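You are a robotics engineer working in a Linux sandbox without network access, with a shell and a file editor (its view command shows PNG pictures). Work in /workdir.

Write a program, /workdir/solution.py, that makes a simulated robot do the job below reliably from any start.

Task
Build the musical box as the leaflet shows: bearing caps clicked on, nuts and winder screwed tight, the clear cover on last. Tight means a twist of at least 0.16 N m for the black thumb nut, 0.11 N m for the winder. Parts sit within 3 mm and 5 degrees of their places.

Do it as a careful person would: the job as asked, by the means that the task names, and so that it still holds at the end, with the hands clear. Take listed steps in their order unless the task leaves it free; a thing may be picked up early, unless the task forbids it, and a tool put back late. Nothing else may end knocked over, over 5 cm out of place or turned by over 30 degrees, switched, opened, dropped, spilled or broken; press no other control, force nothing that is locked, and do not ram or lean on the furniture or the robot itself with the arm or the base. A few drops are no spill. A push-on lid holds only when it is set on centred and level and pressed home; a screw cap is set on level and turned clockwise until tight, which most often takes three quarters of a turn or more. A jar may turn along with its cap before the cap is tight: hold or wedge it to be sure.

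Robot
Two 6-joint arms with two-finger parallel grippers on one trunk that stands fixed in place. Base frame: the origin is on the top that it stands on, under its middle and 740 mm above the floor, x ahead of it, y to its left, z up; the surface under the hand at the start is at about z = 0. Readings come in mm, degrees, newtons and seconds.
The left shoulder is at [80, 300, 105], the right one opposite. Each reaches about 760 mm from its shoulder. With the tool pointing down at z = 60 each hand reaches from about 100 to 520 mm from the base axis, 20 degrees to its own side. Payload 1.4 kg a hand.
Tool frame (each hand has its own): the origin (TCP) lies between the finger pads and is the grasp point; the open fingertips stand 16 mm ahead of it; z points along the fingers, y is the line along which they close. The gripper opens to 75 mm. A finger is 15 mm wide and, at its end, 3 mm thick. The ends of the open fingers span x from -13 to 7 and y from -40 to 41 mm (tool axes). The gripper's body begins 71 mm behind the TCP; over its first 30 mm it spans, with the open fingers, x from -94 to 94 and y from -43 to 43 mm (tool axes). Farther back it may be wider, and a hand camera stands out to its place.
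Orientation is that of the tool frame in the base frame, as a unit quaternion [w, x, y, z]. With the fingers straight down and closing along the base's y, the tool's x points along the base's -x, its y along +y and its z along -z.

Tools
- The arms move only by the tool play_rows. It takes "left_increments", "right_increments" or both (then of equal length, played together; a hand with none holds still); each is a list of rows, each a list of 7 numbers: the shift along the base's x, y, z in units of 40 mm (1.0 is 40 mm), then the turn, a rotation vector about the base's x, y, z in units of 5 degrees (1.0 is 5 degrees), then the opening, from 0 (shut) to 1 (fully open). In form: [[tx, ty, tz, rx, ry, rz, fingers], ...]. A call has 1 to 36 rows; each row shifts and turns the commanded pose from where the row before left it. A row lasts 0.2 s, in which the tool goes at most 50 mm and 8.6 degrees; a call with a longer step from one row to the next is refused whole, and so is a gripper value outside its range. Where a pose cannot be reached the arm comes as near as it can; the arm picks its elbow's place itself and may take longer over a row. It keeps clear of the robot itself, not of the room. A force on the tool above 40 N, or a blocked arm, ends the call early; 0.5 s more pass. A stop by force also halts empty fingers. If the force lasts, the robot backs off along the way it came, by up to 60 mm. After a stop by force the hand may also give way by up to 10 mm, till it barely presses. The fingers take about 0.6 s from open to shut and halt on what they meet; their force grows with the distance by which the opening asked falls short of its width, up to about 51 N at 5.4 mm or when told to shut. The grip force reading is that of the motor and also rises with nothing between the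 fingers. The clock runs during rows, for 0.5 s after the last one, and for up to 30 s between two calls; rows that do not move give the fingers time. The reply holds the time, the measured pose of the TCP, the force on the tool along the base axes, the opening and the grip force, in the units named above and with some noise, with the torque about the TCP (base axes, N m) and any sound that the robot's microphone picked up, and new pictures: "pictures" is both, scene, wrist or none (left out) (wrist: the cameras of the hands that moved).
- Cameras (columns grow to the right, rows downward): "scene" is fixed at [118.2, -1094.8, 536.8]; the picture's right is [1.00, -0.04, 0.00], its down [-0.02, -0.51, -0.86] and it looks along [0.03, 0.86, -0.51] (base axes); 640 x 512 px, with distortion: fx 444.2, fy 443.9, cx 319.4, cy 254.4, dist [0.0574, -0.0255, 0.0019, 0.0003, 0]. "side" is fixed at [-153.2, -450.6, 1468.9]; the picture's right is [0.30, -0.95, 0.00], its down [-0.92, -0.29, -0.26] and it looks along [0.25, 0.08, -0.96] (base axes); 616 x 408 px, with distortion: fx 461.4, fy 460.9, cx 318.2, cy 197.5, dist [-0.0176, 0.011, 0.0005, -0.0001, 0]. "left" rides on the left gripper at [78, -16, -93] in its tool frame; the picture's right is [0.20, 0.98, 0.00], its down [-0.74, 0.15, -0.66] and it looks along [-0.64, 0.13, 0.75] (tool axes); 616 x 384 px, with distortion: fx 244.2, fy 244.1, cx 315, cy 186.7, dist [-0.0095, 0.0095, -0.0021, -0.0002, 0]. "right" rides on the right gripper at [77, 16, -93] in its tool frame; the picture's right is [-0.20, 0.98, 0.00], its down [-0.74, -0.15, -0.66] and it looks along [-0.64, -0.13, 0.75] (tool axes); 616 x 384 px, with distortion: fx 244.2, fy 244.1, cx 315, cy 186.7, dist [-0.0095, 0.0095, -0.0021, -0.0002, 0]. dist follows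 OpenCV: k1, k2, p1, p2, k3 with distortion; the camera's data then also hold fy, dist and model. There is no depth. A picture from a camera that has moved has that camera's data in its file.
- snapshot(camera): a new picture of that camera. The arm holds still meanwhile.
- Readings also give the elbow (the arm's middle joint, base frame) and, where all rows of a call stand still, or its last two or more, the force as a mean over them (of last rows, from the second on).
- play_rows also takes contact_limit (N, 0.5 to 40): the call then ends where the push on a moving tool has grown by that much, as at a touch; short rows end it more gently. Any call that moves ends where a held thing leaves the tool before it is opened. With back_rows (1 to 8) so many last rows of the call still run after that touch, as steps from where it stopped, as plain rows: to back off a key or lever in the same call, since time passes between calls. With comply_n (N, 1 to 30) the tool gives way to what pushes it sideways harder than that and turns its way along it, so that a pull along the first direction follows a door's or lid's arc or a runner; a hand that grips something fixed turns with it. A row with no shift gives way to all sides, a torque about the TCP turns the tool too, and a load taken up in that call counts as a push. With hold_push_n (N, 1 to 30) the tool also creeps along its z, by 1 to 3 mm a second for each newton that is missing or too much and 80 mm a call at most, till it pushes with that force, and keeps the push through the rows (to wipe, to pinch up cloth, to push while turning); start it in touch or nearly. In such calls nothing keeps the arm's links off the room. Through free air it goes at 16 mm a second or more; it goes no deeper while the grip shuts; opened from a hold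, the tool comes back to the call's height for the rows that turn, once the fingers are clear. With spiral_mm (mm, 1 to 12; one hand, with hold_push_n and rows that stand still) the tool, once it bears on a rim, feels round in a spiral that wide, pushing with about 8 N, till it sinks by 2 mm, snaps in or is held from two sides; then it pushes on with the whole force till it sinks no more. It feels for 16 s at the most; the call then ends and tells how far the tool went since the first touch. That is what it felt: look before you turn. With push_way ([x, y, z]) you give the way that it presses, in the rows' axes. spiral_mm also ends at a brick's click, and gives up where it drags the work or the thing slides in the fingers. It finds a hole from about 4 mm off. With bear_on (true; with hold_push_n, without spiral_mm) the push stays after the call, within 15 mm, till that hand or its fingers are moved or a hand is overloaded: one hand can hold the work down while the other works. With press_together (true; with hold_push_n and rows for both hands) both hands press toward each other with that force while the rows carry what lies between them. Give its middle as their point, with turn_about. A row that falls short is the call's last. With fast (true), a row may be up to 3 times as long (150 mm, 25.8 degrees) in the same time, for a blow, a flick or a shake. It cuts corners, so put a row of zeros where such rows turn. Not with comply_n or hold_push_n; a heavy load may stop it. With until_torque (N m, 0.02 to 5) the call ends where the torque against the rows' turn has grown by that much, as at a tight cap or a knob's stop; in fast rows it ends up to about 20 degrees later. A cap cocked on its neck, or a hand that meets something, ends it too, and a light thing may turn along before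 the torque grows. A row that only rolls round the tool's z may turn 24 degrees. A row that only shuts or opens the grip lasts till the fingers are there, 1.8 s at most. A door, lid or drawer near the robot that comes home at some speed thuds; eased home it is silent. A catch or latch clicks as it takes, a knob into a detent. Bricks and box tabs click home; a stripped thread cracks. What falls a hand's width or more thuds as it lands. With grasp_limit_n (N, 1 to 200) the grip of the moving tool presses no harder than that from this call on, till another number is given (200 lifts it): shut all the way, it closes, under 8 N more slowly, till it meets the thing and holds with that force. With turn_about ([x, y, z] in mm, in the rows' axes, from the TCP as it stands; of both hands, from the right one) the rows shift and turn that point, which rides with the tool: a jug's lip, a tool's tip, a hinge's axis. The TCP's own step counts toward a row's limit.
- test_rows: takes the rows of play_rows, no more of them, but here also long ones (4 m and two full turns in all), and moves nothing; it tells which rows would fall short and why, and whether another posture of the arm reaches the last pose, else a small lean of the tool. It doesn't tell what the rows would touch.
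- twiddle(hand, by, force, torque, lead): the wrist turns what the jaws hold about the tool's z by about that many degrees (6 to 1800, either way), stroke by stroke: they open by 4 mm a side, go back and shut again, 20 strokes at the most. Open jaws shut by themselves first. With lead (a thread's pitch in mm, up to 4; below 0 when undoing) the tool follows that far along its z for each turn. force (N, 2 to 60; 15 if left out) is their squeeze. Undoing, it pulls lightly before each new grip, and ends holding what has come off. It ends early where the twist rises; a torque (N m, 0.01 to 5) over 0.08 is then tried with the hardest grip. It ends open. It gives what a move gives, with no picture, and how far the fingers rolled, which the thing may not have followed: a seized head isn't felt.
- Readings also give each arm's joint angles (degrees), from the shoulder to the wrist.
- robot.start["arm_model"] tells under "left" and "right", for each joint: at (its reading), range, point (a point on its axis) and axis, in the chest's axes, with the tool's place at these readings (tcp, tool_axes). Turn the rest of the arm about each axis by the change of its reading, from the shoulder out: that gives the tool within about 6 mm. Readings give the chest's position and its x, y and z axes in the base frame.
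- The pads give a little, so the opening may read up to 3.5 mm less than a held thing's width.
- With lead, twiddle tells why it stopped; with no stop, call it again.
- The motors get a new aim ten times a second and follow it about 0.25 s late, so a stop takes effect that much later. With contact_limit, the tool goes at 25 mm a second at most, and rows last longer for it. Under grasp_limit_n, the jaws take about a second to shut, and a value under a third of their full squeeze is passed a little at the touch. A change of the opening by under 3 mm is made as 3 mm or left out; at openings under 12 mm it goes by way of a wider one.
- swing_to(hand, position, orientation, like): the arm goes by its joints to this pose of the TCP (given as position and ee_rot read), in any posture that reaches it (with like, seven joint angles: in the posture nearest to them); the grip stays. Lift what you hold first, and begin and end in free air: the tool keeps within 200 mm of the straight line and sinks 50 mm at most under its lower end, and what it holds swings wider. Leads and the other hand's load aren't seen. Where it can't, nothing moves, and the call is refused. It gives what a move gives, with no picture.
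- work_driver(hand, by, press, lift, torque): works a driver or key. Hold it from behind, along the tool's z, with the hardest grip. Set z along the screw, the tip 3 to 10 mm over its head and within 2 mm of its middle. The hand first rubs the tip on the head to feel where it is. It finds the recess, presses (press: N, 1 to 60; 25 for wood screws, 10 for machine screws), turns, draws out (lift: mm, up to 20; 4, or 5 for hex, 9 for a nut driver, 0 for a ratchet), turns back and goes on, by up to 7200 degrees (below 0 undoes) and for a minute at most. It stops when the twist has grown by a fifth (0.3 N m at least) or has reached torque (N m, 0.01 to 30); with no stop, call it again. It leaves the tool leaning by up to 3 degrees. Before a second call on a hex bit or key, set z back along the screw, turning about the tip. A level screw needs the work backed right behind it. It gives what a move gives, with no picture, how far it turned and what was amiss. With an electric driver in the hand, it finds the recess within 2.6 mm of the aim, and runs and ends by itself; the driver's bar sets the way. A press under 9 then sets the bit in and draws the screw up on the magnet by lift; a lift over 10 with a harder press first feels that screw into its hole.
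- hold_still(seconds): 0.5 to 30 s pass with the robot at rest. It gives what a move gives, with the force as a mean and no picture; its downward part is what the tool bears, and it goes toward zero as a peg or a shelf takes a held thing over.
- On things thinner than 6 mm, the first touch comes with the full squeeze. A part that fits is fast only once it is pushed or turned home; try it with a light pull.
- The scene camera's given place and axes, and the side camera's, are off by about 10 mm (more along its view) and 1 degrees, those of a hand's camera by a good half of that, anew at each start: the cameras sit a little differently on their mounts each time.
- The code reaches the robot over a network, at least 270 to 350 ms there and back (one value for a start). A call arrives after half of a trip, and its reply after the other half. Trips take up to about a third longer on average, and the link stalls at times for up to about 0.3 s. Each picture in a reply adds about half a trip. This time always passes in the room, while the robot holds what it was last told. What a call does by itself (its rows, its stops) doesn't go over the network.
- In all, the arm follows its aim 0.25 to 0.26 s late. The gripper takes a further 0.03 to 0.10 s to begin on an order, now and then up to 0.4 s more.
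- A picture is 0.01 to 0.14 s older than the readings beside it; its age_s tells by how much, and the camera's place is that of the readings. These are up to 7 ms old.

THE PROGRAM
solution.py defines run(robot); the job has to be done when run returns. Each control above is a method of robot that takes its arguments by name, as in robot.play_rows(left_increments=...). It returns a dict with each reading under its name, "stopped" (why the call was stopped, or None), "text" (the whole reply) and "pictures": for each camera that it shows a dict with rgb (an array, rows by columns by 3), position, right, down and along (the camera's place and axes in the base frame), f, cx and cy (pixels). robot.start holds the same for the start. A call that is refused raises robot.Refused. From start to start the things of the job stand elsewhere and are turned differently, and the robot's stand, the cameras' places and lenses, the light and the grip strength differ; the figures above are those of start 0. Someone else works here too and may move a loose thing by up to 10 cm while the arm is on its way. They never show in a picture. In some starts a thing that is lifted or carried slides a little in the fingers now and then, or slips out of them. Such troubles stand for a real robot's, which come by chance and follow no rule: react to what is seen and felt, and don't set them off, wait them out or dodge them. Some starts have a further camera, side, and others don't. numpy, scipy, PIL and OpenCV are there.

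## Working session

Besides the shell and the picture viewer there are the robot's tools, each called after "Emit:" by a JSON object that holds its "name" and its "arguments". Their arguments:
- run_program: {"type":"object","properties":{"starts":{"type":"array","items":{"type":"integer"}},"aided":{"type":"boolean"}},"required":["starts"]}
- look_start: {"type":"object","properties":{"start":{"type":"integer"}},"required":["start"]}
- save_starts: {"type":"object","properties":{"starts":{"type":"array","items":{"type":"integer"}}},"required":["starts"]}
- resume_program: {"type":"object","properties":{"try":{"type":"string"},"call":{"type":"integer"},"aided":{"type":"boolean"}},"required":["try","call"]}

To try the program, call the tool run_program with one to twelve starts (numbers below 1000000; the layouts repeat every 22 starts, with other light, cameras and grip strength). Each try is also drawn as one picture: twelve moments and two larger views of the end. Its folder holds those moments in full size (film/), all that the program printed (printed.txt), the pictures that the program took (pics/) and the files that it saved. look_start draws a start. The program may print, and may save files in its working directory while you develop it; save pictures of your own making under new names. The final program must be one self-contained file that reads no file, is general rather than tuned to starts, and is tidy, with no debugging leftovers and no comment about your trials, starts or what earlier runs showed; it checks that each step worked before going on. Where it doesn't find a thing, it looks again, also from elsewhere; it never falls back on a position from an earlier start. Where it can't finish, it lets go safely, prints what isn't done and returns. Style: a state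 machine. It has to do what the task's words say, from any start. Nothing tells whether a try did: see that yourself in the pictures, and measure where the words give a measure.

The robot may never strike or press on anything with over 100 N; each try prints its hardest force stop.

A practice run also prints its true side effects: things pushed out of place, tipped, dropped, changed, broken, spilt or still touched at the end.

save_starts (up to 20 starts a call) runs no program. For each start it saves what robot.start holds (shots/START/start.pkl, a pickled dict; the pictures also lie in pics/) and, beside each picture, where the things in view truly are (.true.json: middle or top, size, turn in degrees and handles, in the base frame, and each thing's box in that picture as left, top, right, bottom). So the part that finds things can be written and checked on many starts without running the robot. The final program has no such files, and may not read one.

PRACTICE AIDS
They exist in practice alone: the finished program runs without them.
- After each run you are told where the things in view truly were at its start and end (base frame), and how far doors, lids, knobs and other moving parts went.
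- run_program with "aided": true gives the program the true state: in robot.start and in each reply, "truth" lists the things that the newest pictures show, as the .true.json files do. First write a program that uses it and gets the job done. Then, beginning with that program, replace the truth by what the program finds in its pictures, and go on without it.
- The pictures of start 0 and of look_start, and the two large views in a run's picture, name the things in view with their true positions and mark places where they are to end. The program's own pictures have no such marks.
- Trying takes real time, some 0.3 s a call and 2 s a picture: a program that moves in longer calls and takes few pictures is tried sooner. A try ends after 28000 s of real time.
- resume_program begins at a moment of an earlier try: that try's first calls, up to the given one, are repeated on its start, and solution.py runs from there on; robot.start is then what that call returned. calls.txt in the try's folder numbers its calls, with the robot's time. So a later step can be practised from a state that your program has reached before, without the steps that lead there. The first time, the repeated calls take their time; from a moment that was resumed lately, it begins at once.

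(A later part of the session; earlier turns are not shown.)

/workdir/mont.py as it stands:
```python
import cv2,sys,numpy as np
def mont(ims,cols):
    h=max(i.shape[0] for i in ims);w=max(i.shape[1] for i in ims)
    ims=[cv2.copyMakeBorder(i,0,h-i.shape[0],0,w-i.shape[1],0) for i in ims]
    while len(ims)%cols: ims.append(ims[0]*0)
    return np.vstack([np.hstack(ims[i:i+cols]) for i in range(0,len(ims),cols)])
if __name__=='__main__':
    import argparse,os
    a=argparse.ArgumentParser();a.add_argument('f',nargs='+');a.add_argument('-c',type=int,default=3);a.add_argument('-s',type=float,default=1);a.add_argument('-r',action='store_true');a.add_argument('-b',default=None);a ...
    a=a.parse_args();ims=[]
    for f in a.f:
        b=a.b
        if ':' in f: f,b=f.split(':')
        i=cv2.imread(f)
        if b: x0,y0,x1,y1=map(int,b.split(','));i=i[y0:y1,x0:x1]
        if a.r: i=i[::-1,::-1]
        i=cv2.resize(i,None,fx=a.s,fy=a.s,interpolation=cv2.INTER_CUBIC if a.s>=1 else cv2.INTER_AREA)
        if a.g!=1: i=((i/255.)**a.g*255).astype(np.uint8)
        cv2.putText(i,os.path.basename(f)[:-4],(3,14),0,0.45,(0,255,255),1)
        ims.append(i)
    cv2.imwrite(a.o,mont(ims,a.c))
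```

```bash
cd /workdir; cat src/h_*.py src/i_*.py
```

```text
# ---------------------------------------------------------------- finding things

SIGHT = 430.0


class Stencil:
    """Points inside a thing as it lies, by their colours, and points just beside it: a quick test of many places."""

    def __init__(self, shape, colours, rest, yaws, step):
        self.rest, self.yaws, self.step, self.radius = rest, yaws, step, shape.radius
        self.thin, count = "wire" in colours, 48 if shape.radius > 100 else 22
        random, corners = np.random.default_rng(0), apply(rest, shape.corners)
        self.top = corners[:, 2].max()
        heights = np.linspace(0, self.top, 12)[:, None]
        inside = {colour: [] for colour in colours}
        for k, solid in enumerate(shape.solids):
            if shape.colours[k] in inside:
                points = random.uniform(solid.min(0), np.minimum(solid.max(0), (999, 999, 100)), (4000, 3))
                points = points[shape.distances(points)[:, k] < 0][:math.ceil(6 * np.prod(np.sort(np.ptp(solid, axis=0))[1:]) / step ** 2)]
                above = shape.distances((points[:, None] + heights[1:] * rest[2, :3]).reshape(-1, 3))[:, :len(shape.solids)] < 0
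                inside[shape.colours[k]].extend(points[~np.delete(above, k, 1).reshape(len(points), -1).any(1)])
        self.inside = {channel_of(colour): apply(rest, random.permutation(points)[:count]) for colour, points in inside.items()}
        self.middle = np.vstack(list(self.inside.values()))[:, 2].mean()
        points = random.uniform(corners.min(0) - 3 * step, corners.max(0) + 3 * step, (900, 3)) * (1, 1, 0)
        gaps = shape.distance(apply(inv(rest), points[:, None] + heights * Z).reshape(-1, 3)).reshape(900, 12).min(1) / step - self.thin
        self.beside = points[(gaps > 0.7) & (gaps < 2)][:count]

    def best(self, picture, camera, clear, region):
        """The likeliest poses in a picture, with their scores.

        clear marks the pixels that show nothing known; region tells which places come into question."""
        view, eye = inv(camera), camera[:3, 3]
        along = np.arange(-SIGHT, SIGHT, self.step)
        places = np.stack(np.meshgrid(along + eye[0], along + eye[1], [0.0]), -1).reshape(-1, 3)
        places = places[(np.linalg.norm(places - eye, axis=1) < SIGHT + self.radius / 2) & region(places)]
        middles = apply(view, places + self.middle * Z)
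        places, uv = (v[middles[:, 2] > 30] for v in (places, picture.pixels(middles)))
        level, wide = (int(np.clip(math.log2(size / 2), 0, 6)) for size in (self.step * (1 + 2 * self.thin), self.radius))
        tint = np.max([picture.read(uv, channel, wide) for channel in self.inside], 0)
        places = places[picture.inside(uv, -self.radius) & (tint > 0.03 - 0.02 * self.thin)]

        def share(points, channels, unseen, gain=1):
            uv = picture.pixels(apply(view, points))
            at = np.clip(np.rint(uv).astype(int), 0, (picture.width - 1, picture.height - 1))
            shown = picture.inside(uv, 0) & clear[at[..., 1], at[..., 0]]
            value = np.minimum(1, gain * np.max([picture.read(uv, channel, level) for channel in channels], 0))
            return np.where(shown, value, 0.3 * unseen).sum(1) / np.where(shown, 1, 0.3).sum(1)

        score, yaws, gain = np.zeros(len(places)), np.zeros(len(places)), 4 if self.thin else 1
        for yaw in self.yaws:
            R = about(2, yaw)
            own = np.prod([share(places[:, None] + points @ R.T, [channel], 0, gain) for channel, points in self.inside.items()], 0)
            own **= 1 / len(self.inside)
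            index = np.nonzero(own > np.maximum(score, 0.1))[0]
            beside = places[index, None] + self.beside @ R.T
            beside[..., 2] = self.top * ((places[index] - eye) @ R @ self.beside.T > 0)
            own = own[index] * (1 - share(beside, self.inside, 0.5, gain)) * (0.4 + 0.6 * share(beside, [channel_of("table")], 0.5))
            better = own > score[index]
            score[index[better]], yaws[index[better]] = own[better], yaw
        found = []
        while len(found) < 4 and score.max(initial=0) > 0.05:
            i = np.argmax(score)
            found.append((float(score[i]), flat(*places[i], yaws[i]) @ self.rest))
            score[np.linalg.norm(places - places[i], axis=1) < min(self.radius, 60)] = 0
        return found


class Looks:
    """How to find one kind of thing.

    alike are turns at which it looks much the same from afar, heights tells how unsure its height is, least is the merit it needs."""

    def __init__(self, shape, colours, rests, yaws, step, alike=(), heights=0.0, least=0.25):
        self.shape, self.step, self.alike, self.least = shape, step, (0, *alike), least
        self.spread = variance(60, 60, *((heights, 1.5, 1.5) if heights else (0.3, 0.3, 0.3)), 7)
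        self.stencils = [Stencil(shape, colours, rest, yaws, step) for rest in rests]


UPRIGHT = [np.eye(4)]
LOOKS = {"base": Looks(BASE, ["walnut", "brass"], UPRIGHT, range(0, 180, 10), 12, [180]),
         "leaflet": Looks(LEAFLET, ["steel"], UPRIGHT, range(-60, 61, 10), 16, least=0.15),
         "cover": Looks(COVER, ["wire"], UPRIGHT, range(0, 180, 6), 8, least=0.17),
         "comb": Looks(COMB, ["steel"], [shift(z=10)], range(0, 180, 15), 8, [180], 7),
         "bar": Looks(BAR, ["copper"], [shift(z=10)], range(0, 180, 10), 6, [], 7),
         "cylinder": Looks(CYLINDER, ["brass"], [shift(z=17.5)], range(0, 180, 10), 7, [180], 2.5),
         "barrel": Looks(BARREL, ["blue"], UPRIGHT, [0], 4),
         "comb rest": Looks(COMB_REST, ["pine"], UPRIGHT, range(0, 90, 10), 7, [90], least=0.17),
         "cylinder rest": Looks(CYLINDER_REST, ["pine"], UPRIGHT, range(0, 180, 10), 7, least=0.2),
         "brake": Looks(BRAKE, ["red", "brass"], UPRIGHT, range(0, 180, 15), 3, least=0.2),
         "wheel": Looks(WHEEL, ["white"], UPRIGHT, [0], 3),
         "nut": Looks(NUT, ["black"], UPRIGHT, [0], 3),
         "winder": Looks(WINDER, ["steel"], [WINDER_LYING], range(0, 360, 24), 3, [120, 240]),
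         "cap": Looks(CAP, ["steel"], [CAP_LYING], range(0, 360, 20), 2.5)}


def lying_at(camera, seen, shape, like):
    """The pose that lies as the pose like does, in the line of sight and the turn of a shape seen by a camera."""
    T, eye = camera @ seen, camera[:3, 3]
    R = about(2, spin_of(T[:3, :3] @ like[:3, :3].T)[2]) @ like[:3, :3]
    anchor = shape.centre * (shape.radius < 100)
    ray = apply(T, anchor) - eye
    return pose(R, eye + ray * (apply(like, anchor)[2] - eye[2]) / ray[2] - R @ anchor)


def coincide(shape, T, other, place):
    """Whether two placed shapes claim the same spot."""
    distance = np.linalg.norm(apply(T, shape.centre) - apply(place, other.centre))
    return distance < (shape.radius if shape is other else 10) or separation(shape, T, other, place) < -5


class Finder:
    """Looks for things in pictures and enters them in the belief."""

    def __init__(self, belief):
        self.belief = belief

    def merit(self, picture, body, fit, on_table=True):
        """How well a fit explains the picture, 0 to 1."""
        if fit.share < 0.15 or fit.support < 0.15:
            return 0.0
        inside, ends, table = likeness(picture, body.shape, fit.T, self.belief.blockers(picture, body))
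        doubt = math.exp(-max(0.0, fit.surprise - 3) / 3) * (min(1.0, table / 0.12) if on_table else 1)
        return fit.support * inside * ends * min(1.0, 0.5 + fit.share) * doubt

    def rate(self, body, picture, T):
        """Settles a guess on a picture. Returns its merit and the pose."""
        looks, best = LOOKS[body.name], (0.0, T)
        for pinned in (0.6 * looks.step, 0.3 * looks.step):
            self.belief.put(body, T, looks.spread)
            fit = self.belief.measure(picture, body, pinned)
            T, merit = lying_at(self.belief.camera(picture), fit.T, body.shape, T), self.merit(picture, body, fit)
            best = (merit, T) if merit > best[0] else best
            if not 0.04 < merit < 0.4:
                break
        body.T = None
        return best

    def enter(self, body, T, first, pictures, merit):
        """Enters a body that was found in one picture, unless something else is there, and measures it in the others."""
        belief = self.belief
        if merit < LOOKS[body.name].least or any(
                other.T is not None and other.holder is None and coincide(body.shape, T, other.shape, belief.where(other))
                for other in belief.bodies):
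            return
        belief.put(body, T, LOOKS[body.name].spread)
        for picture in sorted(pictures, key=lambda picture: np.abs(picture.joints - first.joints).max()):
            if body.name != "leaflet" and np.linalg.norm(belief.camera(picture)[:3, 3] - body.T[:3, 3]) < SIGHT + body.shape.radius:
                fit = belief.measure(picture, body, 1.0 if picture is first else None)
                if self.merit(picture, body, fit) > 0.6 * merit:
                    belief.learn(fit)

    def try_at(self, body, T, pictures):
        """Looks for a body at one pose."""
        views = sorted(((inv(self.belief.camera(picture)) @ T, picture) for picture in pictures), key=lambda view: np.linalg.norm(view[0][:3, 3]))
        rated = [(*self.rate(body, picture, T), picture) for seen, picture in views[:4] if Outline(picture, body.shape, seen, ()).share > 0.4]
        if rated:
            merit, T, picture = max(rated, key=lambda entry: entry[0])
            self.enter(body, T, picture, pictures, merit)

    def find(self, bodies, pictures, region):
        """Looks for those of the bodies whose places aren't known. The best fit takes a place first."""
        missing, rated = [body for body in bodies if body.T is None], []
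        clear = [self.belief.unexplained(picture) for picture in pictures] if missing else []
        for body in {body.name: body for body in missing}.values():
            looks, count = LOOKS[body.name], sum(other.name == body.name for other in missing)
            guesses = [(score, picture, T) for picture, mask in zip(pictures, clear) for stencil in looks.stencils
                       for score, T in stencil.best(picture, self.belief.camera(picture), mask, region)]
            good, sure, tries = [], [], 6 + 4 * count
            for _, picture, guess in sorted(guesses, key=lambda guess: -guess[0]):
                middle = apply(guess, body.shape.centre)
                if tries and len(sure) < count and all(np.linalg.norm(middle - place) > body.shape.radius for place in sure):
                    turned = [shift(*middle) @ turn(2, angle) @ shift(*-middle) @ guess for angle in looks.alike]
                    fits, tries = [(*self.rate(body, picture, T), body.name, picture) for T in turned], tries - 1
                    rated += fits
                    if max(fit[0] for fit in fits) > looks.least + 0.15:
                        (sure if any(np.linalg.norm(middle - place) < body.shape.radius for place in good) else good).append(middle)
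        for merit, T, name, picture in sorted(rated, key=lambda entry: -entry[0]):
            body = next((body for body in missing if body.name == name and body.T is None), None)
            if body is not None:
                self.enter(body, T, picture, pictures, merit)


class Table:
    """Where the table top has been seen bare."""

    CELL, CORNER, CELLS = 8.0, np.array([-100.0, -760.0]), (90, 150)

    def __init__(self, belief):
        self.belief, self.bare = belief, np.zeros(self.CELLS, np.uint8)
        self.points = np.c_[np.indices(self.CELLS).reshape(2, -1).T * self.CELL + self.CORNER, np.zeros(self.bare.size)]

    def note(self, picture):
        points = apply(inv(self.belief.camera(picture)), self.points)
        uv = picture.pixels(points)
        shown = np.nonzero((points[:, 2] > 30) & (np.linalg.norm(points, axis=1) < SIGHT) & picture.inside(uv))[0]
        self.bare.flat[shown[picture.read(uv[shown], channel_of("table")) > 0.6]] = 1

    def at(self, grid, points):
        index = np.clip(np.rint((points[..., :2] - self.CORNER) / self.CELL).astype(int), 0, np.subtract(self.CELLS, 1))
        return grid[index[..., 0], index[..., 1]]

    def holds(self, points):
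        """Which of the points lie over the table."""
        broad, top = cv2.morphologyEx(self.bare, cv2.MORPH_OPEN, np.ones((5, 5), np.uint8)), np.zeros_like(self.bare)
        if broad.any():
            cv2.fillConvexPoly(top, cv2.convexHull(cv2.findNonZero(broad)), 1)
        return self.at(cv2.dilate(top, np.ones((3, 3), np.uint8)), points) > 0

    def room(self, obstacles):
        """For each cell, how far it is from all but bare table."""
        free = cv2.morphologyEx(self.bare, cv2.MORPH_CLOSE, np.ones((2, 2), np.uint8), borderValue=0)
        for shape, T in obstacles:
            free.flat[np.min([shape.distance(apply(inv(T), self.points + z * Z)) for z in (2, 8, 16)], 0) < self.CELL / 2] = 0
        return cv2.distanceTransform(np.pad(free, 1), cv2.DIST_L2, 5)[1:-1, 1:-1] * self.CELL


# ---------------------------------------------------------------- keeping track of things

ON_TABLE = variance(4, 4, 0.2, 0.3, 0.3, 5)
IN_HAND = variance(1.0, 0.3, 0.5, 1.0, 1.5, 1.0)
SLIDING = variance(0.6, 0.05, 0.6, 0.2, 1.5, 0.2)
SLID = variance(4, 0.3, 4, 2, 12, 8)
ON_BASE = variance(0.7, 0.7, 5, 2.5, 2.5, 4)


class Eyes(Finder):
    """Keeps the belief in step with what the hands' cameras show."""

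    def __init__(self, belief):
        super().__init__(belief)
        self.table = Table(belief)

    def look(self, arm):
        picture = arm.picture()
        self.table.note(picture)
        return picture

    def see_base(self, picture):
        belief = self.belief
        fit = belief.measure(picture, belief.base)
        if fit.share > 0.1 and (fit.support < 0.45 or fit.surprise > 4):
            belief.doubt(picture.arm)
            fit = belief.measure(picture, belief.base)
        seen = fit.share > 0.1 and fit.support > 0.42
        if seen:
            belief.learn(fit)
        return seen

    def see_load(self, picture, body):
        """Measures how a body sits in the fingers, where it may have slid."""
        belief = self.belief
        belief.loosen(body, SLIDING)
        fit, wide = belief.measure(picture, body), belief.measure(picture, body, spread=SLID)
        if wide.support > fit.support + 0.08:
            belief.loosen(body, SLID)
            fit = wide
        seen = fit.share > 0.15 and fit.support > 0.38
        if seen:
            belief.learn(fit)
            self.check_ends(picture, body)
        return seen

    def see_lying(self, picture, body, least=0.6):
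        """Measures a body where it is believed to lie. Tells if it is there."""
        fit = self.belief.measure(picture, body)
        seen = self.merit(picture, body, fit, on_table=False) > least * LOOKS[body.name].least
        if seen:
            self.belief.learn(fit)
        return seen

    def see_around(self, picture, body):
        """Measures the loose things next to a body."""
        for other in self.belief.bodies:
            if (other.name != "leaflet" and other not in (body, self.belief.base) and other.T is not None
                    and other.holder is None and other.seat is None and separation(body.shape, body.T, other.shape, other.T, 60) < 60):
                self.belief.loosen(other, ON_TABLE / 4)
                self.see_lying(picture, other, 0.9)

    def watch(self, picture, body):
        """Measures the body that is about to be taken, and looks for it if it isn't there."""
        if not self.see_lying(picture, body):
            was, body.T = body.T[:3, 3], None
            self.find([body], [picture], lambda places: np.linalg.norm(places - was, axis=1) < 150)
            raise Setback("it is not where it was")
        self.check_ends(picture, body)

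    def check_ends(self, picture, body):
        """Makes sure that the cylinder's gear is at the end where it is believed to be."""
        if body.name == "cylinder":
            T, others = self.belief.expect(picture, body)[0], self.belief.blockers(picture, body)
            here, there = (likeness(picture, CYLINDER, T @ shift(x) @ twin, others, ["black"])[0] for x, twin in zip((0, -4), HALF))
            if there > here + 0.25:
                self.belief.put(body, body.T @ HALF[1], IN_HAND * 9 if body.holder else ON_TABLE, body.holder)
                raise Setback("its gear is at the other end")

    def inspect(self, picture, body):
        """Where a body that was set on the base is seen to be, in the base's frame; None if it doesn't show there."""
        self.see_base(picture)
        fit = self.belief.measure(picture, body, spread=ON_BASE)
        colour = likeness(picture, body.shape, fit.T, self.belief.blockers(picture, body))[0]
        return body.seat @ twist(fit.move) if fit.share > 0.15 and fit.support > 0.4 and colour > 0.25 else None
```

```bash
cd /workdir; cat src/j_*.py
```

```text
# ---------------------------------------------------------------- handling

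TOUCH, CLICK_FORCES, SNUG = 5.0, (14, 25, 37), 0.08


class Hands:
    """What the two arms can do with the parts. aim is the arm and the tool's pose of the latest attempt."""

    def __init__(self, belief, eyes, room):
        self.belief, self.eyes, self.room, self.aim = belief, eyes, room, None

    def move(self, arm, posture, **options):
        arm.follow(self.room.way(arm, posture), **options)

    def park(self, arm):
        if np.abs(arm.joints - PARKED).max() > 5:
            self.move(arm, PARKED, rest=0)

    def travel(self, arm, T, alone=True):
        """Takes the tool to T through free air. Returns the picture from there."""
        if alone:
            self.park(self.room.other(arm))
        posture = self.belief.reading_for(arm, T)
        if leeway(posture) < 1:
            raise Setback("the arm does not reach there")
        self.move(arm, posture, look=True)
        return self.eyes.look(arm)

    def creep(self, arm, T):
        """Takes the tool straight on to T, where nothing should be in the way. Returns the picture from there."""
        arm.glide(T, 5, contact_limit=TOUCH + 3, look=True)
        return self.eyes.look(arm)

    def lift(self, arm, height=HOVER):
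        arm.glide(raised(arm.tool, height), look=True)
        return self.eyes.look(arm)

    @staticmethod
    def align(arm, T, tolerance):
        """Works the joints' friction off, till the pads are in line with T."""
        for _ in range(3):
            if np.linalg.norm(apply(inv(T) @ arm.tool, PAD)[:2] - PAD[:2]) < tolerance:
                return
            arm.glide(T)

    def close_on(self, arm, body, leg):
        """Shuts the fingers; they draw the body into their middle, and leave it its other offsets."""
        off = twist_of(inv(arm.tool) @ self.belief.where(body) @ leg.twin @ leg.grip.tool)
        arm.grip(0)
        if not arm.holds(leg.grip.width):
            raise Setback("the fingers did not close on it")
        self.belief.put(body, twist(off * (1, 0, 1, 0, 1, 0)) @ inv(leg.grip.tool), IN_HAND, arm)
        arm.load, arm.grasp = body, leg.grip

    @staticmethod
    def let_go(arm, by=7.0):
        arm.load = None
        arm.grip(arm.gap + by, rest=2)

    def take(self, body, leg):
        arm, eyes = leg.arm, self.eyes

        def at(height):
            return raised(body.T @ leg.twin @ leg.grip.tool, height)

        self.aim, arm.opening = (arm, at(0)), leg.grip.opening
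        picture = self.travel(arm, at(HOVER))
        self.belief.loosen(body, ON_TABLE)
        eyes.watch(picture, body)
        eyes.see_around(picture, body)
        if Bulk(arm, at(0), arm.opening).clearance(self.room.obstacles(body)) < self.room.margin - 1.5:
            raise Setback("there is no room for the fingers")
        floor = lowest(at(0), fingertips(arm.opening))[2]
        above = min(HOVER - 8, apply(body.T, body.shape.corners)[:, 2].max() + 5 - floor)
        arm.glide(at(above), look=True)
        eyes.watch(eyes.look(arm), body)
        self.align(arm, at(above - 1), 1.2)
        if floor < 4.5:
            self.feel_table(arm, at(-floor - 7))
            eyes.watch(eyes.look(arm), body)
        if arm.probe(at(0), 5, contact_limit=TOUCH) and arm.tool[2, 3] > at(2.5)[2, 3]:
            raise Setback("the fingers met something on their way down")
        self.close_on(arm, body, leg)
        eyes.see_load(self.lift(arm, HOVER if floor < 25 else 1.5 * HOVER), body)

    def feel_table(self, arm, T):
        touched = arm.probe(T, 4, contact_limit=TOUCH, look=True)
        tip = lowest(arm.tool, fingertips(arm.gap))
        if touched and tip[2] > 5:
            raise Setback("the fingers met something on their way down")
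        if touched:
            self.belief.feel(arm, tip, 0)

    def set_down(self, body, leg):
        arm, belief = body.holder, self.belief

        def at(height):
            return raised(leg.release @ inv(body.T), height)

        self.aim = (arm, at(0))
        self.eyes.see_load(self.travel(arm, at(20)), body)
        arm.glide(at(4), 10)
        arm.probe(at(-8), 2, contact_limit=TOUCH - 1)
        off = belief.where(body)[:3, 3] - leg.release[:3, 3]
        if off[2] > 3:
            raise Setback("something is in the way of putting it down")
        belief.put(body, shift(*off[:2]) @ leg.rest, ON_TABLE)
        self.let_go(arm, 11)
        self.eyes.watch(self.lift(arm), body)

    def hand_over(self, body):
        giver, belief = body.holder, self.belief
        place, leg = meeting(self.room, giver, body, inv(body.T)) or (None, None)
        if leg is None:
            raise Setback("the hands can't meet")
        taker = leg.arm

        def at(back):
            return belief.where(body) @ leg.twin @ leg.grip.tool @ shift(z=-back)

        self.eyes.see_load(self.travel(giver, place @ inv(body.T)), body)
        taker.opening = leg.grip.opening
        picture = self.travel(taker, at(STAND_OFF), alone=False)
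        held = body.T
        try:
            belief.loosen(body, variance(4, 4, 4, 3, 3, 3))
            self.eyes.see_lying(picture, body)
            if not self.eyes.see_lying(self.creep(taker, at(18)), body):
                raise Setback("the other hand does not see it")
            self.align(taker, at(16), 0.8)
            taker.glide(at(0), 4, contact_limit=TOUCH)
            self.close_on(taker, body, leg)
        except Setback:
            taker.grip(leg.grip.opening)
            taker.glide(taker.tool @ shift(z=-STAND_OFF))
            belief.put(body, held, IN_HAND, giver)
            raise
        self.let_go(giver)
        giver.glide(giver.tool @ shift(z=-STAND_OFF))
        self.park(giver)
        self.eyes.see_load(self.eyes.look(taker), body)

    def insert(self, body, step, leg):
        """Brings the held body down into its place and lets it go there."""
        arm, belief, eyes = body.holder, self.belief, self.eyes
        seat = inv(belief.base.T) @ leg.rest

        def at(height):
            return raised(belief.base.T @ seat @ inv(body.T), height)

        def left():
            return (belief.where(body) - belief.base.T @ seat)[2, 3]

        def room_at(height):
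            return Bulk(arm, at(height), arm.gap + 5).clearance(self.room.obstacles(), least=2)

        def check(picture):
            eyes.see_load(picture, body)
            eyes.see_base(picture)

        self.aim = (arm, at(step.drop))
        check(self.travel(arm, at(step.over)))
        if room_at(step.drop) < self.room.margin - 2.5:
            raise Setback("the hand has no room there")
        check(self.creep(arm, at(step.entry + 5)))
        self.align(arm, at(step.entry + 3), 0.5)
        bottom = next((height for height in np.arange(step.drop) if room_at(height) > 0.5), step.drop)
        bottom = bottom if bottom > 6 else -3
        inside, enough = max(bottom, step.entry - 5), step.drop + 2.6
        caught = arm.probe(at(inside), 2, contact_limit=TOUCH + 1) and left() > inside + 2.2
        for _ in range(3):
            if caught:
                before = left()
                arm.play(rest=2, hold_push_n=TOUCH + 1, spiral_mm=3, push_way=[0, 0, -1])
                if left() > before - 1.5:
                    break
            if left() > max(bottom, 0) + 1.5:
                caught = arm.probe(raised(arm.tool, bottom - left()), 3, contact_limit=TOUCH + 1)
            if left() < enough:
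                break
        if left() > enough:
            raise Setback("it does not go in")
        if step.clicks:
            self.push_home(arm, step)
        belief.seat(body, raised(seat, left()) if step.thread else seat)
        self.let_go(arm)

    @staticmethod
    def push_home(arm, step):
        """Pushes down, and harder and harder on a part that has yet to click."""
        for force in CLICK_FORCES if step.clicks else (2 * TOUCH,):
            if not (step.clicks and arm.clicks):
                arm.probe(raised(arm.tool, -step.drop - 8 - force / 2), 2, contact_limit=force)

    def press(self, body, step):
        """Presses a part that stands proud down with the fingertips."""
        body.T = self.belief.where(body)
        leg = next(picks(self.room, body, KINDS[body.name].twins, KINDS[body.name].presses), None)
        if leg is None:
            raise Setback("no hand can press it down")
        arm = leg.arm

        def at(height):
            return raised(self.belief.where(body) @ leg.twin @ leg.grip.tool, height)

        self.aim, arm.opening = (arm, at(0)), leg.grip.opening
        self.eyes.see_base(self.travel(arm, at(HOVER)))
        arm.glide(at(step.drop + 5))
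        self.align(arm, at(step.drop + 4), 0.8)
        self.push_home(arm, step)
        return arm

    def screw(self, body, step):
        """Turns a part down its thread, stroke by stroke, till two slow strokes in a row meet its full twist."""
        belief, thread = self.belief, step.thread
        arm, grip, low, high = self.room.stroke(body, belief.base.T @ step.seat)
        height, yaw = body.seat[2, 3] - step.seat[2, 3], bearing(body.seat[:, 0])

        def at(turned, above):
            return raised(belief.base.T @ step.seat @ turn(2, turned) @ grip.tool, above)

        def swing(start, end, per_row, sinking):
            yaws = np.linspace(start, end, math.ceil(abs(end - start) / per_row + 1e-6) + 1)[1:]
            return [arm.reading_for(at(y, height - sinking * (0.5 + (start - y) / 360 * thread.pitch))) for y in yaws]

        yaw = high - (high - yaw) % thread.period
        self.aim, arm.opening = (arm, at(yaw, height)), grip.opening
        self.eyes.see_base(self.travel(arm, at(yaw, height + HOVER)))
        self.eyes.see_base(self.creep(arm, at(yaw, height + 13)))
        self.align(arm, at(yaw, height + 12), 0.8)
        arm.glide(at(yaw, height), 5, contact_limit=TOUCH)
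        arm.grip(0)
        origin, stops = None, 0
        for _ in range(30):
            if not arm.holds(grip.width):
                raise Setback("the fingers did not close on it")
            stroke = swing(yaw, max(low, yaw - 80), 2.5, True) if stops else swing(yaw, low, 7.5, True)
            stopped = arm.play(stroke, origin=origin, until_torque=thread.torque if stops else SNUG, then=grip.opening)
            reached = high + 20 - (high + 20 - bearing((inv(at(0, 0) @ inv(grip.tool)) @ arm.tool @ inv(grip.tool))[:, 0])) % 360
            height = max(-0.5, height - (yaw - reached) / 360 * thread.pitch)
            body.seat, stops = raised(step.seat @ turn(2, reached), height), stops + 1 if stopped else 0
            if stopped:
                arm.grip(grip.opening)
                if "torque" not in stopped:
                    raise Setback("the hand met something while turning it")
            if stops == 3:
                return arm
            yaw = high - (high - reached) % thread.period
            back = swing(reached, yaw, 22, False)
            if arm.play(back, 2, origin=None if stopped else stroke[-1], then=0, fast=True):
                raise Setback("the hand met something while turning back")
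            origin = back[-1]
        raise Setback("it does not get tight")

    def back_off(self, arm):
        """Gets an arm clear after a setback; it keeps what it still holds."""
        if arm.load is not None and not arm.holds(arm.grasp.width):
            arm.load.T, arm.load.holder, arm.load = None, None, None
            self.aim = (arm, arm.tool)
        bulk = Bulk(arm, arm.tool, arm.gap, arm.load)
        if min(bulk.height(), bulk.clearance(self.room.obstacles())) < 15:
            if arm.load is None and arm.opening == 0:
                self.let_go(arm, 12)
            arm.probe(raised(arm.tool, HOVER), 8)
```

```bash
cd /workdir; cat src/k_*.py; cat devhook.py; cat rp.py; cat at.sh
```

```text
# ---------------------------------------------------------------- the job

SWEEPS = {"right": [polar(azimuth, 140, 170) for azimuth in (-100, -50, 0, 50, 100)] + [polar(azimuth, 330, 135) for azimuth in (70, 40, 5, -35)],
          "left": [polar(azimuth, 190, 170) for azimuth in (45, 85)]}
LARGE, MOST_SETBACKS = ("cover", "comb", "bar", "cylinder", "barrel"), 10

State = enum.Enum("State", "SURVEY CALIBRATE NEXT_STEP LOCATE PLAN GRASP HAND_OVER SET_DOWN INSERT SCREW PRESS VERIFY RECOVER FINISH DONE")


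class Job:
    """The state machine. Each state is a method that returns the next state; a setback leads to RECOVER."""

    def __init__(self, robot):
        self.belief = belief = Belief()
        self.arms = [Arm(name, robot, belief) for name in ("right", "left")]
        self.eyes = Eyes(belief)
        self.room = Room(belief, self.arms, self.eyes.table)
        self.hands = Hands(belief, self.eyes, self.room)
        belief.base = belief.add("base", BASE)
        self.leaflet, self.comb_rest, self.cylinder_rest = (belief.add(name, LOOKS[name].shape) for name in ("leaflet", "comb rest", "cylinder rest"))
        self.parts = [belief.add(step.name, KINDS[step.name].shape) for step in STEPS]
        self.steps, self.calibrated, self.setbacks, self.trouble = list(STEPS), False, 0, None
        self.part = self.leg = self.arm = self.origin = None
        self.fastened = self.pressed = False

    def run(self, state=State.SURVEY):
        while state is not State.DONE:
            try:
                state = getattr(self, state.name.lower())()
            except Setback as setback:
                self.trouble, self.setbacks, state = setback, self.setbacks + 1, State.RECOVER

    @property
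    def step(self):
        return self.steps[0]

    # ---- looking round

    def sweep(self, arm, shifted=0):
        """Pictures of the table from an arm's side; each further sweep takes them from other places."""
        self.hands.park(self.room.other(arm))
        pictures, arm.opening = [], 0.0
        for posture in SWEEPS[arm.name]:
            self.hands.move(arm, posture + np.array([-9 * (shifted % 3), 0, 0, 0, 0, 20 * (-1) ** shifted]) * (shifted > 0), look=True)
            pictures.append(self.eyes.look(arm))
        return pictures

    def among_parts(self, places):
        """Which of some places are those where the kit's parts may lie."""
        base = self.belief.base.T
        return self.eyes.table.holds(places) & (places[:, 1] < base[1, 3] + 130) & (places[:, 0] < base[0, 3] + 250)

    def find_parts(self, pictures):
        """Looks for the large things first, as they hide the small ones."""
        self.eyes.find([part for part in self.parts if part.name in LARGE], pictures, self.among_parts)
        comb, cylinder = (next(part.T for part in self.parts if part.name == name) for name in ("comb", "cylinder"))
        for rest, T, offset in ((self.comb_rest, comb, 20), (self.cylinder_rest, cylinder, 0)):
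            if rest.T is None and T is not None:
                self.eyes.try_at(rest, flat(*apply(T, (offset, 0, 0))[:2], 0, bearing(T[:, 0])), pictures)
        self.eyes.find([self.comb_rest, self.cylinder_rest], pictures, self.among_parts)
        self.eyes.find(self.parts, pictures, self.among_parts)

    def survey(self):
        belief, eyes = self.belief, self.eyes
        for arm in self.arms:
            if arm.gap > FULL_GAP - 2:
                belief.see_fingers(arm.picture())
        pictures = [picture for arm in self.arms[::-1] for picture in self.sweep(arm, self.setbacks)]
        eyes.find([belief.base], pictures, lambda places: places[:, 0] > -60)
        if belief.base.T is None:
            raise Setback("the base is not to be seen")
        for picture in pictures:
            eyes.table.note(picture)
        eyes.find([self.leaflet], pictures, lambda places: places[:, 0] > belief.base.T[0, 3] + 200)
        self.find_parts(pictures)
        if self.leaflet.T is None:
            edge = max(apply(body.T, body.shape.corners)[:, 0].max() for body in belief.bodies if body.T is not None)
            belief.put(self.leaflet, shift(edge + 15, belief.base.T[1, 3] - 200), ON_TABLE)
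        self.leaflet.shape = LEAFLET_WALL
        self.room.fixtures.append((NEIGHBOURS, shift(*belief.base.T[:2, 3])))
        return State.CALIBRATE

    def calibrate(self):
        """Each arm looks at the base with its wrist turned in several ways, which tells how far off its readings are."""
        for arm in self.arms:
            seen = 0
            for y, roll in ((-45, -70), (45, -20), (-45, 30), (45, 75), (0, -45), (0, 50)):
                T = self.room.viewpoint(arm, apply(self.belief.base.T, (-10, y * arm.side, 40)), 100, roll) if seen < 4 else None
                if T is not None:
                    picture = self.hands.travel(arm, T)
                    seen += self.eyes.see_base(picture)
                    self.eyes.find([part for part in self.parts if part.name == "cover"], [picture], self.among_parts)
        self.calibrated = True
        return State.NEXT_STEP

    # ---- one step of the leaflet

    def next_step(self):
        self.part, self.setbacks, self.room.margin = None, 0, 1.0
        self.room.mishaps.clear()
        return State.LOCATE if self.steps else State.FINISH

    def locate(self):
        """Chooses the part for the step, and looks for it if its place isn't known."""
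        loose = [part for part in self.parts if part.name == self.step.name and part.seat is None]
        if self.part is not None and self.part.T is None:
            self.search(self.part)
        known = [part for part in loose if part.T is not None]
        if not known:
            for arm in self.arms:
                self.eyes.find(self.parts, self.sweep(arm, 1 + self.setbacks), self.among_parts)
                if any(part.T is not None for part in loose):
                    return State.LOCATE
            raise Setback("it is not to be found")
        self.part = known[self.setbacks // 3 % len(known)]
        return State.PLAN

    def search(self, part):
        """Looks for a lost part round the place where the hand last was."""
        arm, T = self.hands.aim or (self.arms[0], self.arms[0].tool)
        for distance, roll in ((130, 0), (200, 50), (200, -50)):
            view = self.room.viewpoint(arm, T[:3, 3] * (1, 1, 0), distance, roll)
            if part.T is None and view is not None:
                self.eyes.find([part], [self.hands.travel(arm, view)], self.among_parts)

    def plan(self):
        part, holder = self.part, self.part.holder
        try:
            if part.name == "winder" and holder and not holder.grasp.fitting:
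                return State.HAND_OVER
            if part.name == "winder" and not holder and part.T[2, 2] < 0.7:
                self.leg = pick_to_pass(self.room, part)
            else:
                self.leg = Route(self.room, part, self.step).legs[0]
        except Setback:
            self.room.margin -= 0.6
            if holder:
                self.hands.set_down(part, way_back(self.room, part, self.origin))
            raise
        return State.GRASP if not holder else State.INSERT if self.leg.last else State.SET_DOWN

    def grasp(self):
        self.origin = self.part.T
        self.hands.take(self.part, self.leg)
        return State.PLAN

    def hand_over(self):
        self.hands.hand_over(self.part)
        return State.PLAN

    def set_down(self):
        self.hands.set_down(self.part, self.leg)
        return State.PLAN

    def insert(self):
        self.arm, self.fastened, self.pressed = self.part.holder, False, False
        self.arm.clicks = 0
        self.hands.insert(self.part, self.step, self.leg)
        self.hands.lift(self.arm)
        self.fastened = self.arm.clicks > 0
        return self.fastening() or State.VERIFY

    def fastening(self):
        """The state that a part in its place has yet to go through, if any."""
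        return None if self.fastened else State.SCREW if self.step.thread else State.PRESS if self.step.clicks else None

    def screw(self):
        self.arm = self.hands.screw(self.part, self.step)
        self.fastened = True
        self.hands.lift(self.arm)
        return State.VERIFY

    def press(self):
        for arm in self.arms:
            arm.clicks = 0
        self.arm = self.hands.press(self.part, self.step)
        self.fastened |= self.arm.clicks > 0 or self.pressed
        self.pressed = True
        self.hands.lift(self.arm)
        return State.VERIFY

    def verify(self):
        """Looks, if need be from several sides, whether the part sits as the leaflet shows it."""
        part, step, belief, amiss = self.part, self.step, self.belief, []
        for roll in (None, 0, 60, -60, 30):
            view = self.arm.tool if roll is None else self.room.viewpoint(self.arm, belief.where(part)[:3, 3], 45 + step.over, roll)
            if view is not None:
                seen = self.eyes.inspect(self.eyes.look(self.arm) if roll is None else self.hands.travel(self.arm, view), part)
                if seen is not None and self.sits(seen):
                    if self.fastening():
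                        raise Setback("it is not fast yet")
                    belief.seat(part, shift(*step.seat[:3, 3] - part.seat[:3, 3]) @ part.seat)
                    self.steps.pop(0)
                    return State.NEXT_STEP
                amiss += [] if seen is None else [seen]
                if len(amiss) == 3:
                    break
        self.trouble, self.setbacks = "it does not sit in its place", self.setbacks + 1
        if amiss and self.setbacks <= MOST_SETBACKS and (step.thread or KINDS[part.name].presses):
            return State.SCREW if step.thread else State.PRESS
        belief.put(part, belief.base.T @ (amiss[-1] if amiss else part.seat), ON_BASE)
        return State.RECOVER

    def sits(self, seen):
        off, axis = seen[:3, 3] - self.step.seat[:3, 3], X if self.step.name == "cylinder" else Z
        return np.linalg.norm(off[:2]) < 2.5 and abs(off[2]) < 3 and angle_between(seen[:3, :3] @ axis, self.step.seat[:3, :3] @ axis) < 5

    # ---- when something goes wrong, and at the end

    def recover(self):
        if self.hands.aim is not None:
            self.room.mishaps.append(self.hands.aim)
        if self.setbacks > MOST_SETBACKS:
            return State.FINISH
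        for arm in self.arms:
            self.hands.back_off(arm)
        if not self.calibrated:
            return State.SURVEY if self.leaflet.shape is LEAFLET else State.CALIBRATE
        if self.part is not None and self.part.seat is not None:
            return self.fastening() or State.VERIFY
        return State.PLAN if self.part is not None and self.part.holder else State.LOCATE

    def finish(self):
        """Puts down what a hand still holds, takes both hands away and tells how things stand."""
        for arm in self.arms:
            try:
                self.hands.back_off(arm)
                if arm.load is not None:
                    self.hands.set_down(arm.load, way_back(self.room, arm.load, self.origin))
                self.hands.park(arm)
            except Setback as setback:
                print(f"The {arm.name} arm could not get clear: {setback}.")
        if self.steps:
            print(f"Not done: {', '.join(step.name for step in self.steps)}. Stopped at the {self.step.name}: {self.trouble}.")
        else:
            print("The musical box is built.")
        return State.DONE


def run(robot):
    Job(robot).run()


# ---- development hooks
import os, pickle, time, sys, json, glob, resource, traceback, io
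np.set_printoptions(precision=2, suppress=True, linewidth=220)
DEV = dict(calls=0, shown=0, quiet=0, last={})
def log(*a):
    with open('log.txt', 'a') as f: print(*a, file=f)
def show(picture, body, fit, tag=''):
    B = picture.arm.belief
    uv = picture.pixels(apply(fit.T, body.shape.corners)); c = (uv.max(0) + uv.min(0)) / 2; r = float(np.clip((uv.max(0) - uv.min(0)).max() * .75, 45, 260)); sc = 200 / r
    A = np.array([[sc, 0, 200 - sc * c[0]], [0, sc, 200 - sc * c[1]]])
    im = cv2.warpAffine(picture.rgb[:, :, ::-1], A, (400, 400), flags=cv2.INTER_CUBIC); im = ((im / 255.) ** .8 * 255).astype(np.uint8)
    for u, v in Outline(picture, body.shape, fit.T, B.blockers(picture, body)).uv @ A[:, :2].T + A[:, 2]: cv2.circle(im, (int(u + .5), int(v + .5)), 0, (255, 0, 255), -1)
    DEV['shown'] += 1; name = '%03d_%02d_%s' % (DEV['calls'], DEV['shown'] % 100, body.name.replace(' ', '_'))
    cv2.putText(im, name + ' %.2f' % fit.support + tag, (4, 14), 0, .5, (0, 255, 255), 1); os.makedirs('fit', exist_ok=True); cv2.imwrite('fit/' + name + '.jpg', im, [1, 90])
class Recorder:
    def __init__(s, robot): s.r = robot; s.start = robot.start; s.Refused = robot.Refused
    def __getstate__(s): return {}
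    def __getattr__(s, name):
        if name.startswith('__'): raise AttributeError(name)
        def call(**k):
            r = getattr(s.r, name)(**k); DEV['calls'] += 1
            if name == 'test_rows':
                if 'short' in r['text']: log('#%d test' % DEV['calls'], len(list(k.values())[0]), r['text'][:200])
                return r
            os.makedirs('rec', exist_ok=True); q = dict(r)
            q['pictures'] = {h: {**p, 'rgb': cv2.imencode('.png', np.asarray(p['rgb']))[1]} for h, p in (r.get('pictures') or {}).items()}
            pickle.dump((name, k, q), open('rec/%04d.pkl' % DEV['calls'], 'wb'))
            h = k.get('hand') or ('left' if 'left_increments' in k else 'right'); rows = k.get(h + '_increments')
            o = {a: b for a, b in k.items() if 'increments' not in a}
            if h + '_position' in r:
                tot = np.sum(rows, 0)[:6] * [40, 40, 40, 5, 5, 5] if rows else ''
                extra = [l for l in r['text'].split('\n') if l and not l.startswith(('t:', 'left_', 'right_', 'chest', 'left joints', 'right joints', 'truth'))]
                log('#%d t%.0f %s n%d' % (DEV['calls'], r['t'], h[0], len(rows or ())), np.round(tot, 1) if rows else '', ' '.join('%s=%s' % (a[:5], b) for a, b in o.items()), '-> p', r[h + '_position'], 'F', r[h + '_ft_force'], 'M', r[h + '_torque'], 'gap', r[h + '_finger_gap'], r[h + '_grasp_force'], ('STOP ' + str(r['stopped'])[11:90]) if r['stopped'] else '', ' | '.join(l for l in extra if not l.startswith('stopped in row'))[:400])
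            DEV['last'] = r
            return r
        return call
def wrap_method(cls, name, make):
    setattr(cls, name, make(getattr(cls, name)))
def _quiet(f):
    def g(self, *a, **k):
        DEV['quiet'] += 1; t = time.process_time(); before = [b for b in self.belief.bodies if b.T is None]
        try: return f(self, *a, **k)
        finally:
            DEV['quiet'] -= 1
            for b in before:
                if b.T is not None: log('  FOUND', b.name, b.T[:3, 3], 'yaw %.0f' % bearing(b.T[:, 0]), 'merit %.2f' % DEV.get('merits', {}).get(id(b), 0))
            if time.process_time() - t > 1: log('  find took %.0f s' % (time.process_time() - t))
    return g
for _n in ('find', 'try_at'): wrap_method(Finder, _n, _quiet)
def _enter(f):
    def g(self, body, T, first, pictures, merit):
        DEV.setdefault('merits', {})[id(body)] = merit
        return f(self, body, T, first, pictures, merit)
    return g
wrap_method(Finder, 'enter', _enter)
def _measure(f):
    def g(self, picture, body, pinned=None, spread=None):
        fit = f(self, picture, body, pinned, spread)
        if not DEV['quiet'] and not DEV.get('mock'):
            lk = likeness(picture, body.shape, fit.T, self.blockers(picture, body)) if body.name != 'base' and spread is not SLID else ()
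            log('   ', 'wide' if spread is SLID else 'insp' if spread is not None else 'meas', body.name, 'sup %.2f share %.2f surp %.1f' % (fit.support, fit.share, fit.surprise), np.array(lk), fit.move)
            if spread is not SLID: show(picture, body, fit)
        return fit
    return g
wrap_method(Belief, 'measure', _measure)
def _feel(f):
    def g(self, arm, point, height, *a): log('    feel', point, height); return f(self, arm, point, height, *a)
    return g
wrap_method(Belief, 'feel', _feel)
def _fingers(f):
    def g(self, picture): r = f(self, picture); log('fingers', picture.arm.name, r); return r
    return g
wrap_method(Belief, 'see_fingers', _fingers)
def _play(f):
    def g(self, *a, **k):
        try: return f(self, *a, **k)
        finally:
            job = DEV.get('job')
            if job and self.load is not None and self.load.holder is self and job.steps and DEV.get('state') == 'insert':
                B = job.belief; T = inv(B.base.T) @ B.where(self.load); S = job.step.seat; ax = 0 if job.step.name == 'cylinder' else 2
                if np.linalg.norm(T[:2, 3] - S[:2, 3]) < 10: log('      off', T[:3, 3] - S[:3, 3], 'tilt %.1f' % angle_between(T[:3, ax], S[:3, ax]))
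    return g
wrap_method(Arm, 'play', _play)
def _sits(f):
    def g(self, seen):
        r = f(self, seen); ax = 0 if self.step.name == 'cylinder' else 2
        log('    SITS', r, seen[:3, 3] - self.step.seat[:3, 3], 'tilt %.1f' % angle_between(seen[:3, ax], self.step.seat[:3, ax])); return r
    return g
wrap_method(Job, 'sits', _sits)
def _statics():
    out = {'S' + k: v for k, v in globals().items() if isinstance(v, (Shape, Kind))}
    out.update({'T%d' % i: s for i, s in enumerate(STEPS)})
    for k, kind in list(KINDS.items()) + [('fw', FALLEN_WINDER)]: out.update({'G%s%d' % (k, i): g for i, g in enumerate(kind.grips)})
    return out
class _P(pickle.Pickler):
    ids = {id(v): k for k, v in _statics().items()}
    def persistent_id(self, o): return self.ids.get(id(o))
class _U(pickle.Unpickler):
    def persistent_load(self, k): return _statics()[k]
def mark(job, state):
    os.makedirs('marks', exist_ok=True); keep = [a.reply for a in job.arms]
    for a in job.arms: a.reply = {k: v for k, v in a.reply.items() if k != 'pictures'}
    _P(open('marks/%04d_%s.pkl' % (DEV['calls'], state), 'wb')).dump(job)
    for a, r in zip(job.arms, keep): a.reply = r
def load_mark(path): return _U(open(path, 'rb')).load()
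def _state(name):
    def make(f):
        def g(self):
            DEV['job'], DEV['state'] = self, name; t = time.process_time()
            log('== %s %s  [call %d, setbacks %d, cpu %.0f, rss %d]' % (name.upper(), self.steps[0].name if self.steps else '', DEV['calls'], self.setbacks, t, resource.getrusage(0).ru_maxrss / 1024))
            if not DEV.get('mock'): mark(self, name)
            try: r = f(self)
            except Setback as e:
                log('!! SETBACK', e, '@', ' < '.join(x.name for x in traceback.extract_tb(e.__traceback__)[::-1] if x.name != 'g')); print('setback at call', DEV['calls'], name, self.steps[0].name if self.steps else '', e); raise
            if name == 'plan' and r is not State.HAND_OVER:
                l = self.leg; K = KINDS[self.part.name].grips
                log('   leg', l.arm.name, K.index(l.grip) if l.grip in K else '*', 'last' if l.last else l.rest[:3, 3] if l.rest is not None else '', 'part at', self.belief.where(self.part)[:3, 3], 'cpu %.1f' % (time.process_time() - t))
            return r
        return g
    return make
for _s in State:
    if _s is not State.DONE: wrap_method(Job, _s.name.lower(), _state(_s.name.lower()))
def run(robot):
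    cfg = json.load(open('/workdir/dev.json')); start = os.getcwd().split('start')[-1].split('_')[0]; rec = Recorder(robot)
    if cfg.get('resume') and robot.start['t'] > 0:
        path = cfg['resume'][start]; job = load_mark('/workdir/runs/' + path); name = os.path.basename(path)[:-4]; DEV['calls'] = int(name[:4])
        for a in job.arms: a.robot = rec; a.note(robot.start)
        exec(cfg.get('patch', ''), globals(), dict(job=job))
        return job.run(State[name[5:].upper()])
    os.makedirs('rec', exist_ok=True); pickle.dump(robot.start, open('rec/start.pkl', 'wb')); job = Job(rec)
    if start in cfg.get('subsets', {}): job.steps = [STEPS[i] for i in cfg['subsets'][start]]
    job.run()
# replay helpers: exec(open('rp.py').read())
import glob,os,pickle,sys
_src=''.join(open(f).read() for f in sorted(glob.glob('/workdir/src/[a-y]_*.py')))+open('/workdir/devhook.py').read()
import types
devsol=types.ModuleType('devsol');sys.modules['devsol']=devsol;exec(compile(_src,'devsol','exec'),devsol.__dict__)
globals().update({k:v for k,v in devsol.__dict__.items() if not k.startswith('__')})
devsol.log=lambda *a:print(*a) if VERB[0] else None
devsol.show=lambda *a,**k:None
VERB=[False]
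def rec(run,n):
    name,k,r=pickle.load(open(f'/workdir/runs/{run}/rec/{n:04d}.pkl','rb'))
    r['pictures']={h:{**p,'rgb':cv2.imdecode(p['rgb'],1)} for h,p in r['pictures'].items()};return r
def job_at(run,n):
    ms=sorted(glob.glob(f'/workdir/runs/{run}/marks/*.pkl'),key=os.path.getmtime);m=[f for f in ms if int(os.path.basename(f)[:4])<=n][-1]
    return load_mark(m)
def pic(job,run,n):
    r=rec(run,n);h=list(r['pictures'])[0];arm=[a for a in job.arms if a.name==h][0]
    for a in job.arms: a.note(r)
    return Picture(r['pictures'][h],arm)
def crop(picture,items,r=None,size=400,text=''):
    uv=picture.pixels(apply(items[0][1],items[0][0].corners));c=(uv.max(0)+uv.min(0))/2;r=r or float(np.clip((uv.max(0)-uv.min(0)).max()*.75,45,260));sc=size/2/r
    A=np.array([[sc,0,size/2-sc*c[0]],[0,sc,size/2-sc*c[1]]])
    im=cv2.warpAffine(picture.rgb[:,:,::-1],A,(size,size),flags=cv2.INTER_CUBIC);im=((im/255.)**.8*255).astype(np.uint8)
    for (sh,T,*o),col in zip(items,[(255,0,255),(0,255,255),(0,0,255),(255,128,0)]*9):
        if o and o[0] is None: continue
        for u,v in Outline(picture,sh,T,o[0] if o else ()).uv@A[:,:2].T+A[:,2]: cv2.circle(im,(int(u+.5),int(v+.5)),0,col,-1)
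    cv2.putText(im,text,(4,14),0,.5,(0,255,255),1);return im
from mont import mont
class Stop(BaseException): pass
class Replay:
    """Feeds recorded replies; raises Stop after the picture of call `until` was used."""
    Refused=type('Refused',(Exception,),{})
    def __init__(s,run,n,until): s.run,s.n,s.until=run,n,until
    def test_rows(s,**k): return {'text':''}
    def play_rows(s,**k):
        if s.n>=s.until: raise Stop
        s.n+=1
        while not os.path.exists(f'/workdir/runs/{s.run}/rec/{s.n:04d}.pkl'): s.n+=1
        devsol.DEV['calls']=s.n;return rec(s.run,s.n)
def replay(run,frm,until):
    ms=sorted(glob.glob(f'/workdir/runs/{run}/marks/*.pkl'),key=os.path.getmtime);m=[f for f in ms if int(os.path.basename(f)[:4])<=frm][-1]
    job=load_mark(m);name=os.path.basename(m)[:-4];n=int(name[:4]);R=Replay(run,n,until);devsol.mark=lambda *a:None
    k=n
    while k>0 and not os.path.exists(f'/workdir/runs/{run}/rec/{k:04d}.pkl'): k-=1
    for a in job.arms:
        a.robot=R
        if k: a.note(rec(run,k))
    try: job.run(State[name[5:].upper()])
    except Stop: pass
    return job
def overlay(p,B,sc=2,only=None):
    im=cv2.resize(p.rgb[:,:,::-1],None,fx=sc,fy=sc,interpolation=cv2.INTER_CUBIC);im=((im/255.)**.8*255).astype(np.uint8)
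    for b in B.bodies:
        if b.T is not None and b.name!='leaflet' and (only is None or b.name in only):
            T,H=B.expect(p,b)
            for u,v in (Outline(p,b.shape,T,B.blockers(p,b)).uv+.5)*sc: cv2.circle(im,(int(u),int(v)),0,(255,0,255) if b is B.base else (0,0,255) if b.holder else (255,255,0),-1)
    return im
def zoom(p,B,box,sc=6,only=None):
    x0,y0,x1,y1=box
    im=cv2.resize(p.rgb[y0:y1,x0:x1,::-1],None,fx=sc,fy=sc,interpolation=cv2.INTER_CUBIC);im=((im/255.)**.8*255).astype(np.uint8)
    for b in B.bodies:
        if b.T is not None and b.name!='leaflet' and (only is None or b.name in only):
            T,H=B.expect(p,b)
            for u,v in (Outline(p,b.shape,T,B.blockers(p,b)).uv+.5-(x0,y0))*sc: cv2.circle(im,(int(u),int(v)),1,(255,0,255) if b is B.base else (0,255,0) if b.holder else (255,255,0),-1)
    return im
#!/bin/sh
# at.sh run start fromcall tocall : compact log between two calls
awk -v a=$3 -v b=$4 '/^#[0-9]+ /{n=substr($1,2)+0} n>=a && n<=b' runs/$1_start$2/log.txt | grep -v '^    wide\|^== \(LOCATE\|RECOVER\)\|find took' | sed -e 's/ M \[[^]]*\]//' -e 's/the force on the tool changed by as much as was asked; the */contact/' -e 's/pictu=wrist/pic/' -e 's/  */ /g' -e 's/\[ /[/g' -e 's/ \]/]/g' -e 's/, cpu [0-9]*, rss [0-9]*//' -e 's/stops so far.*//' | cut -c1-${W:-210}
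```

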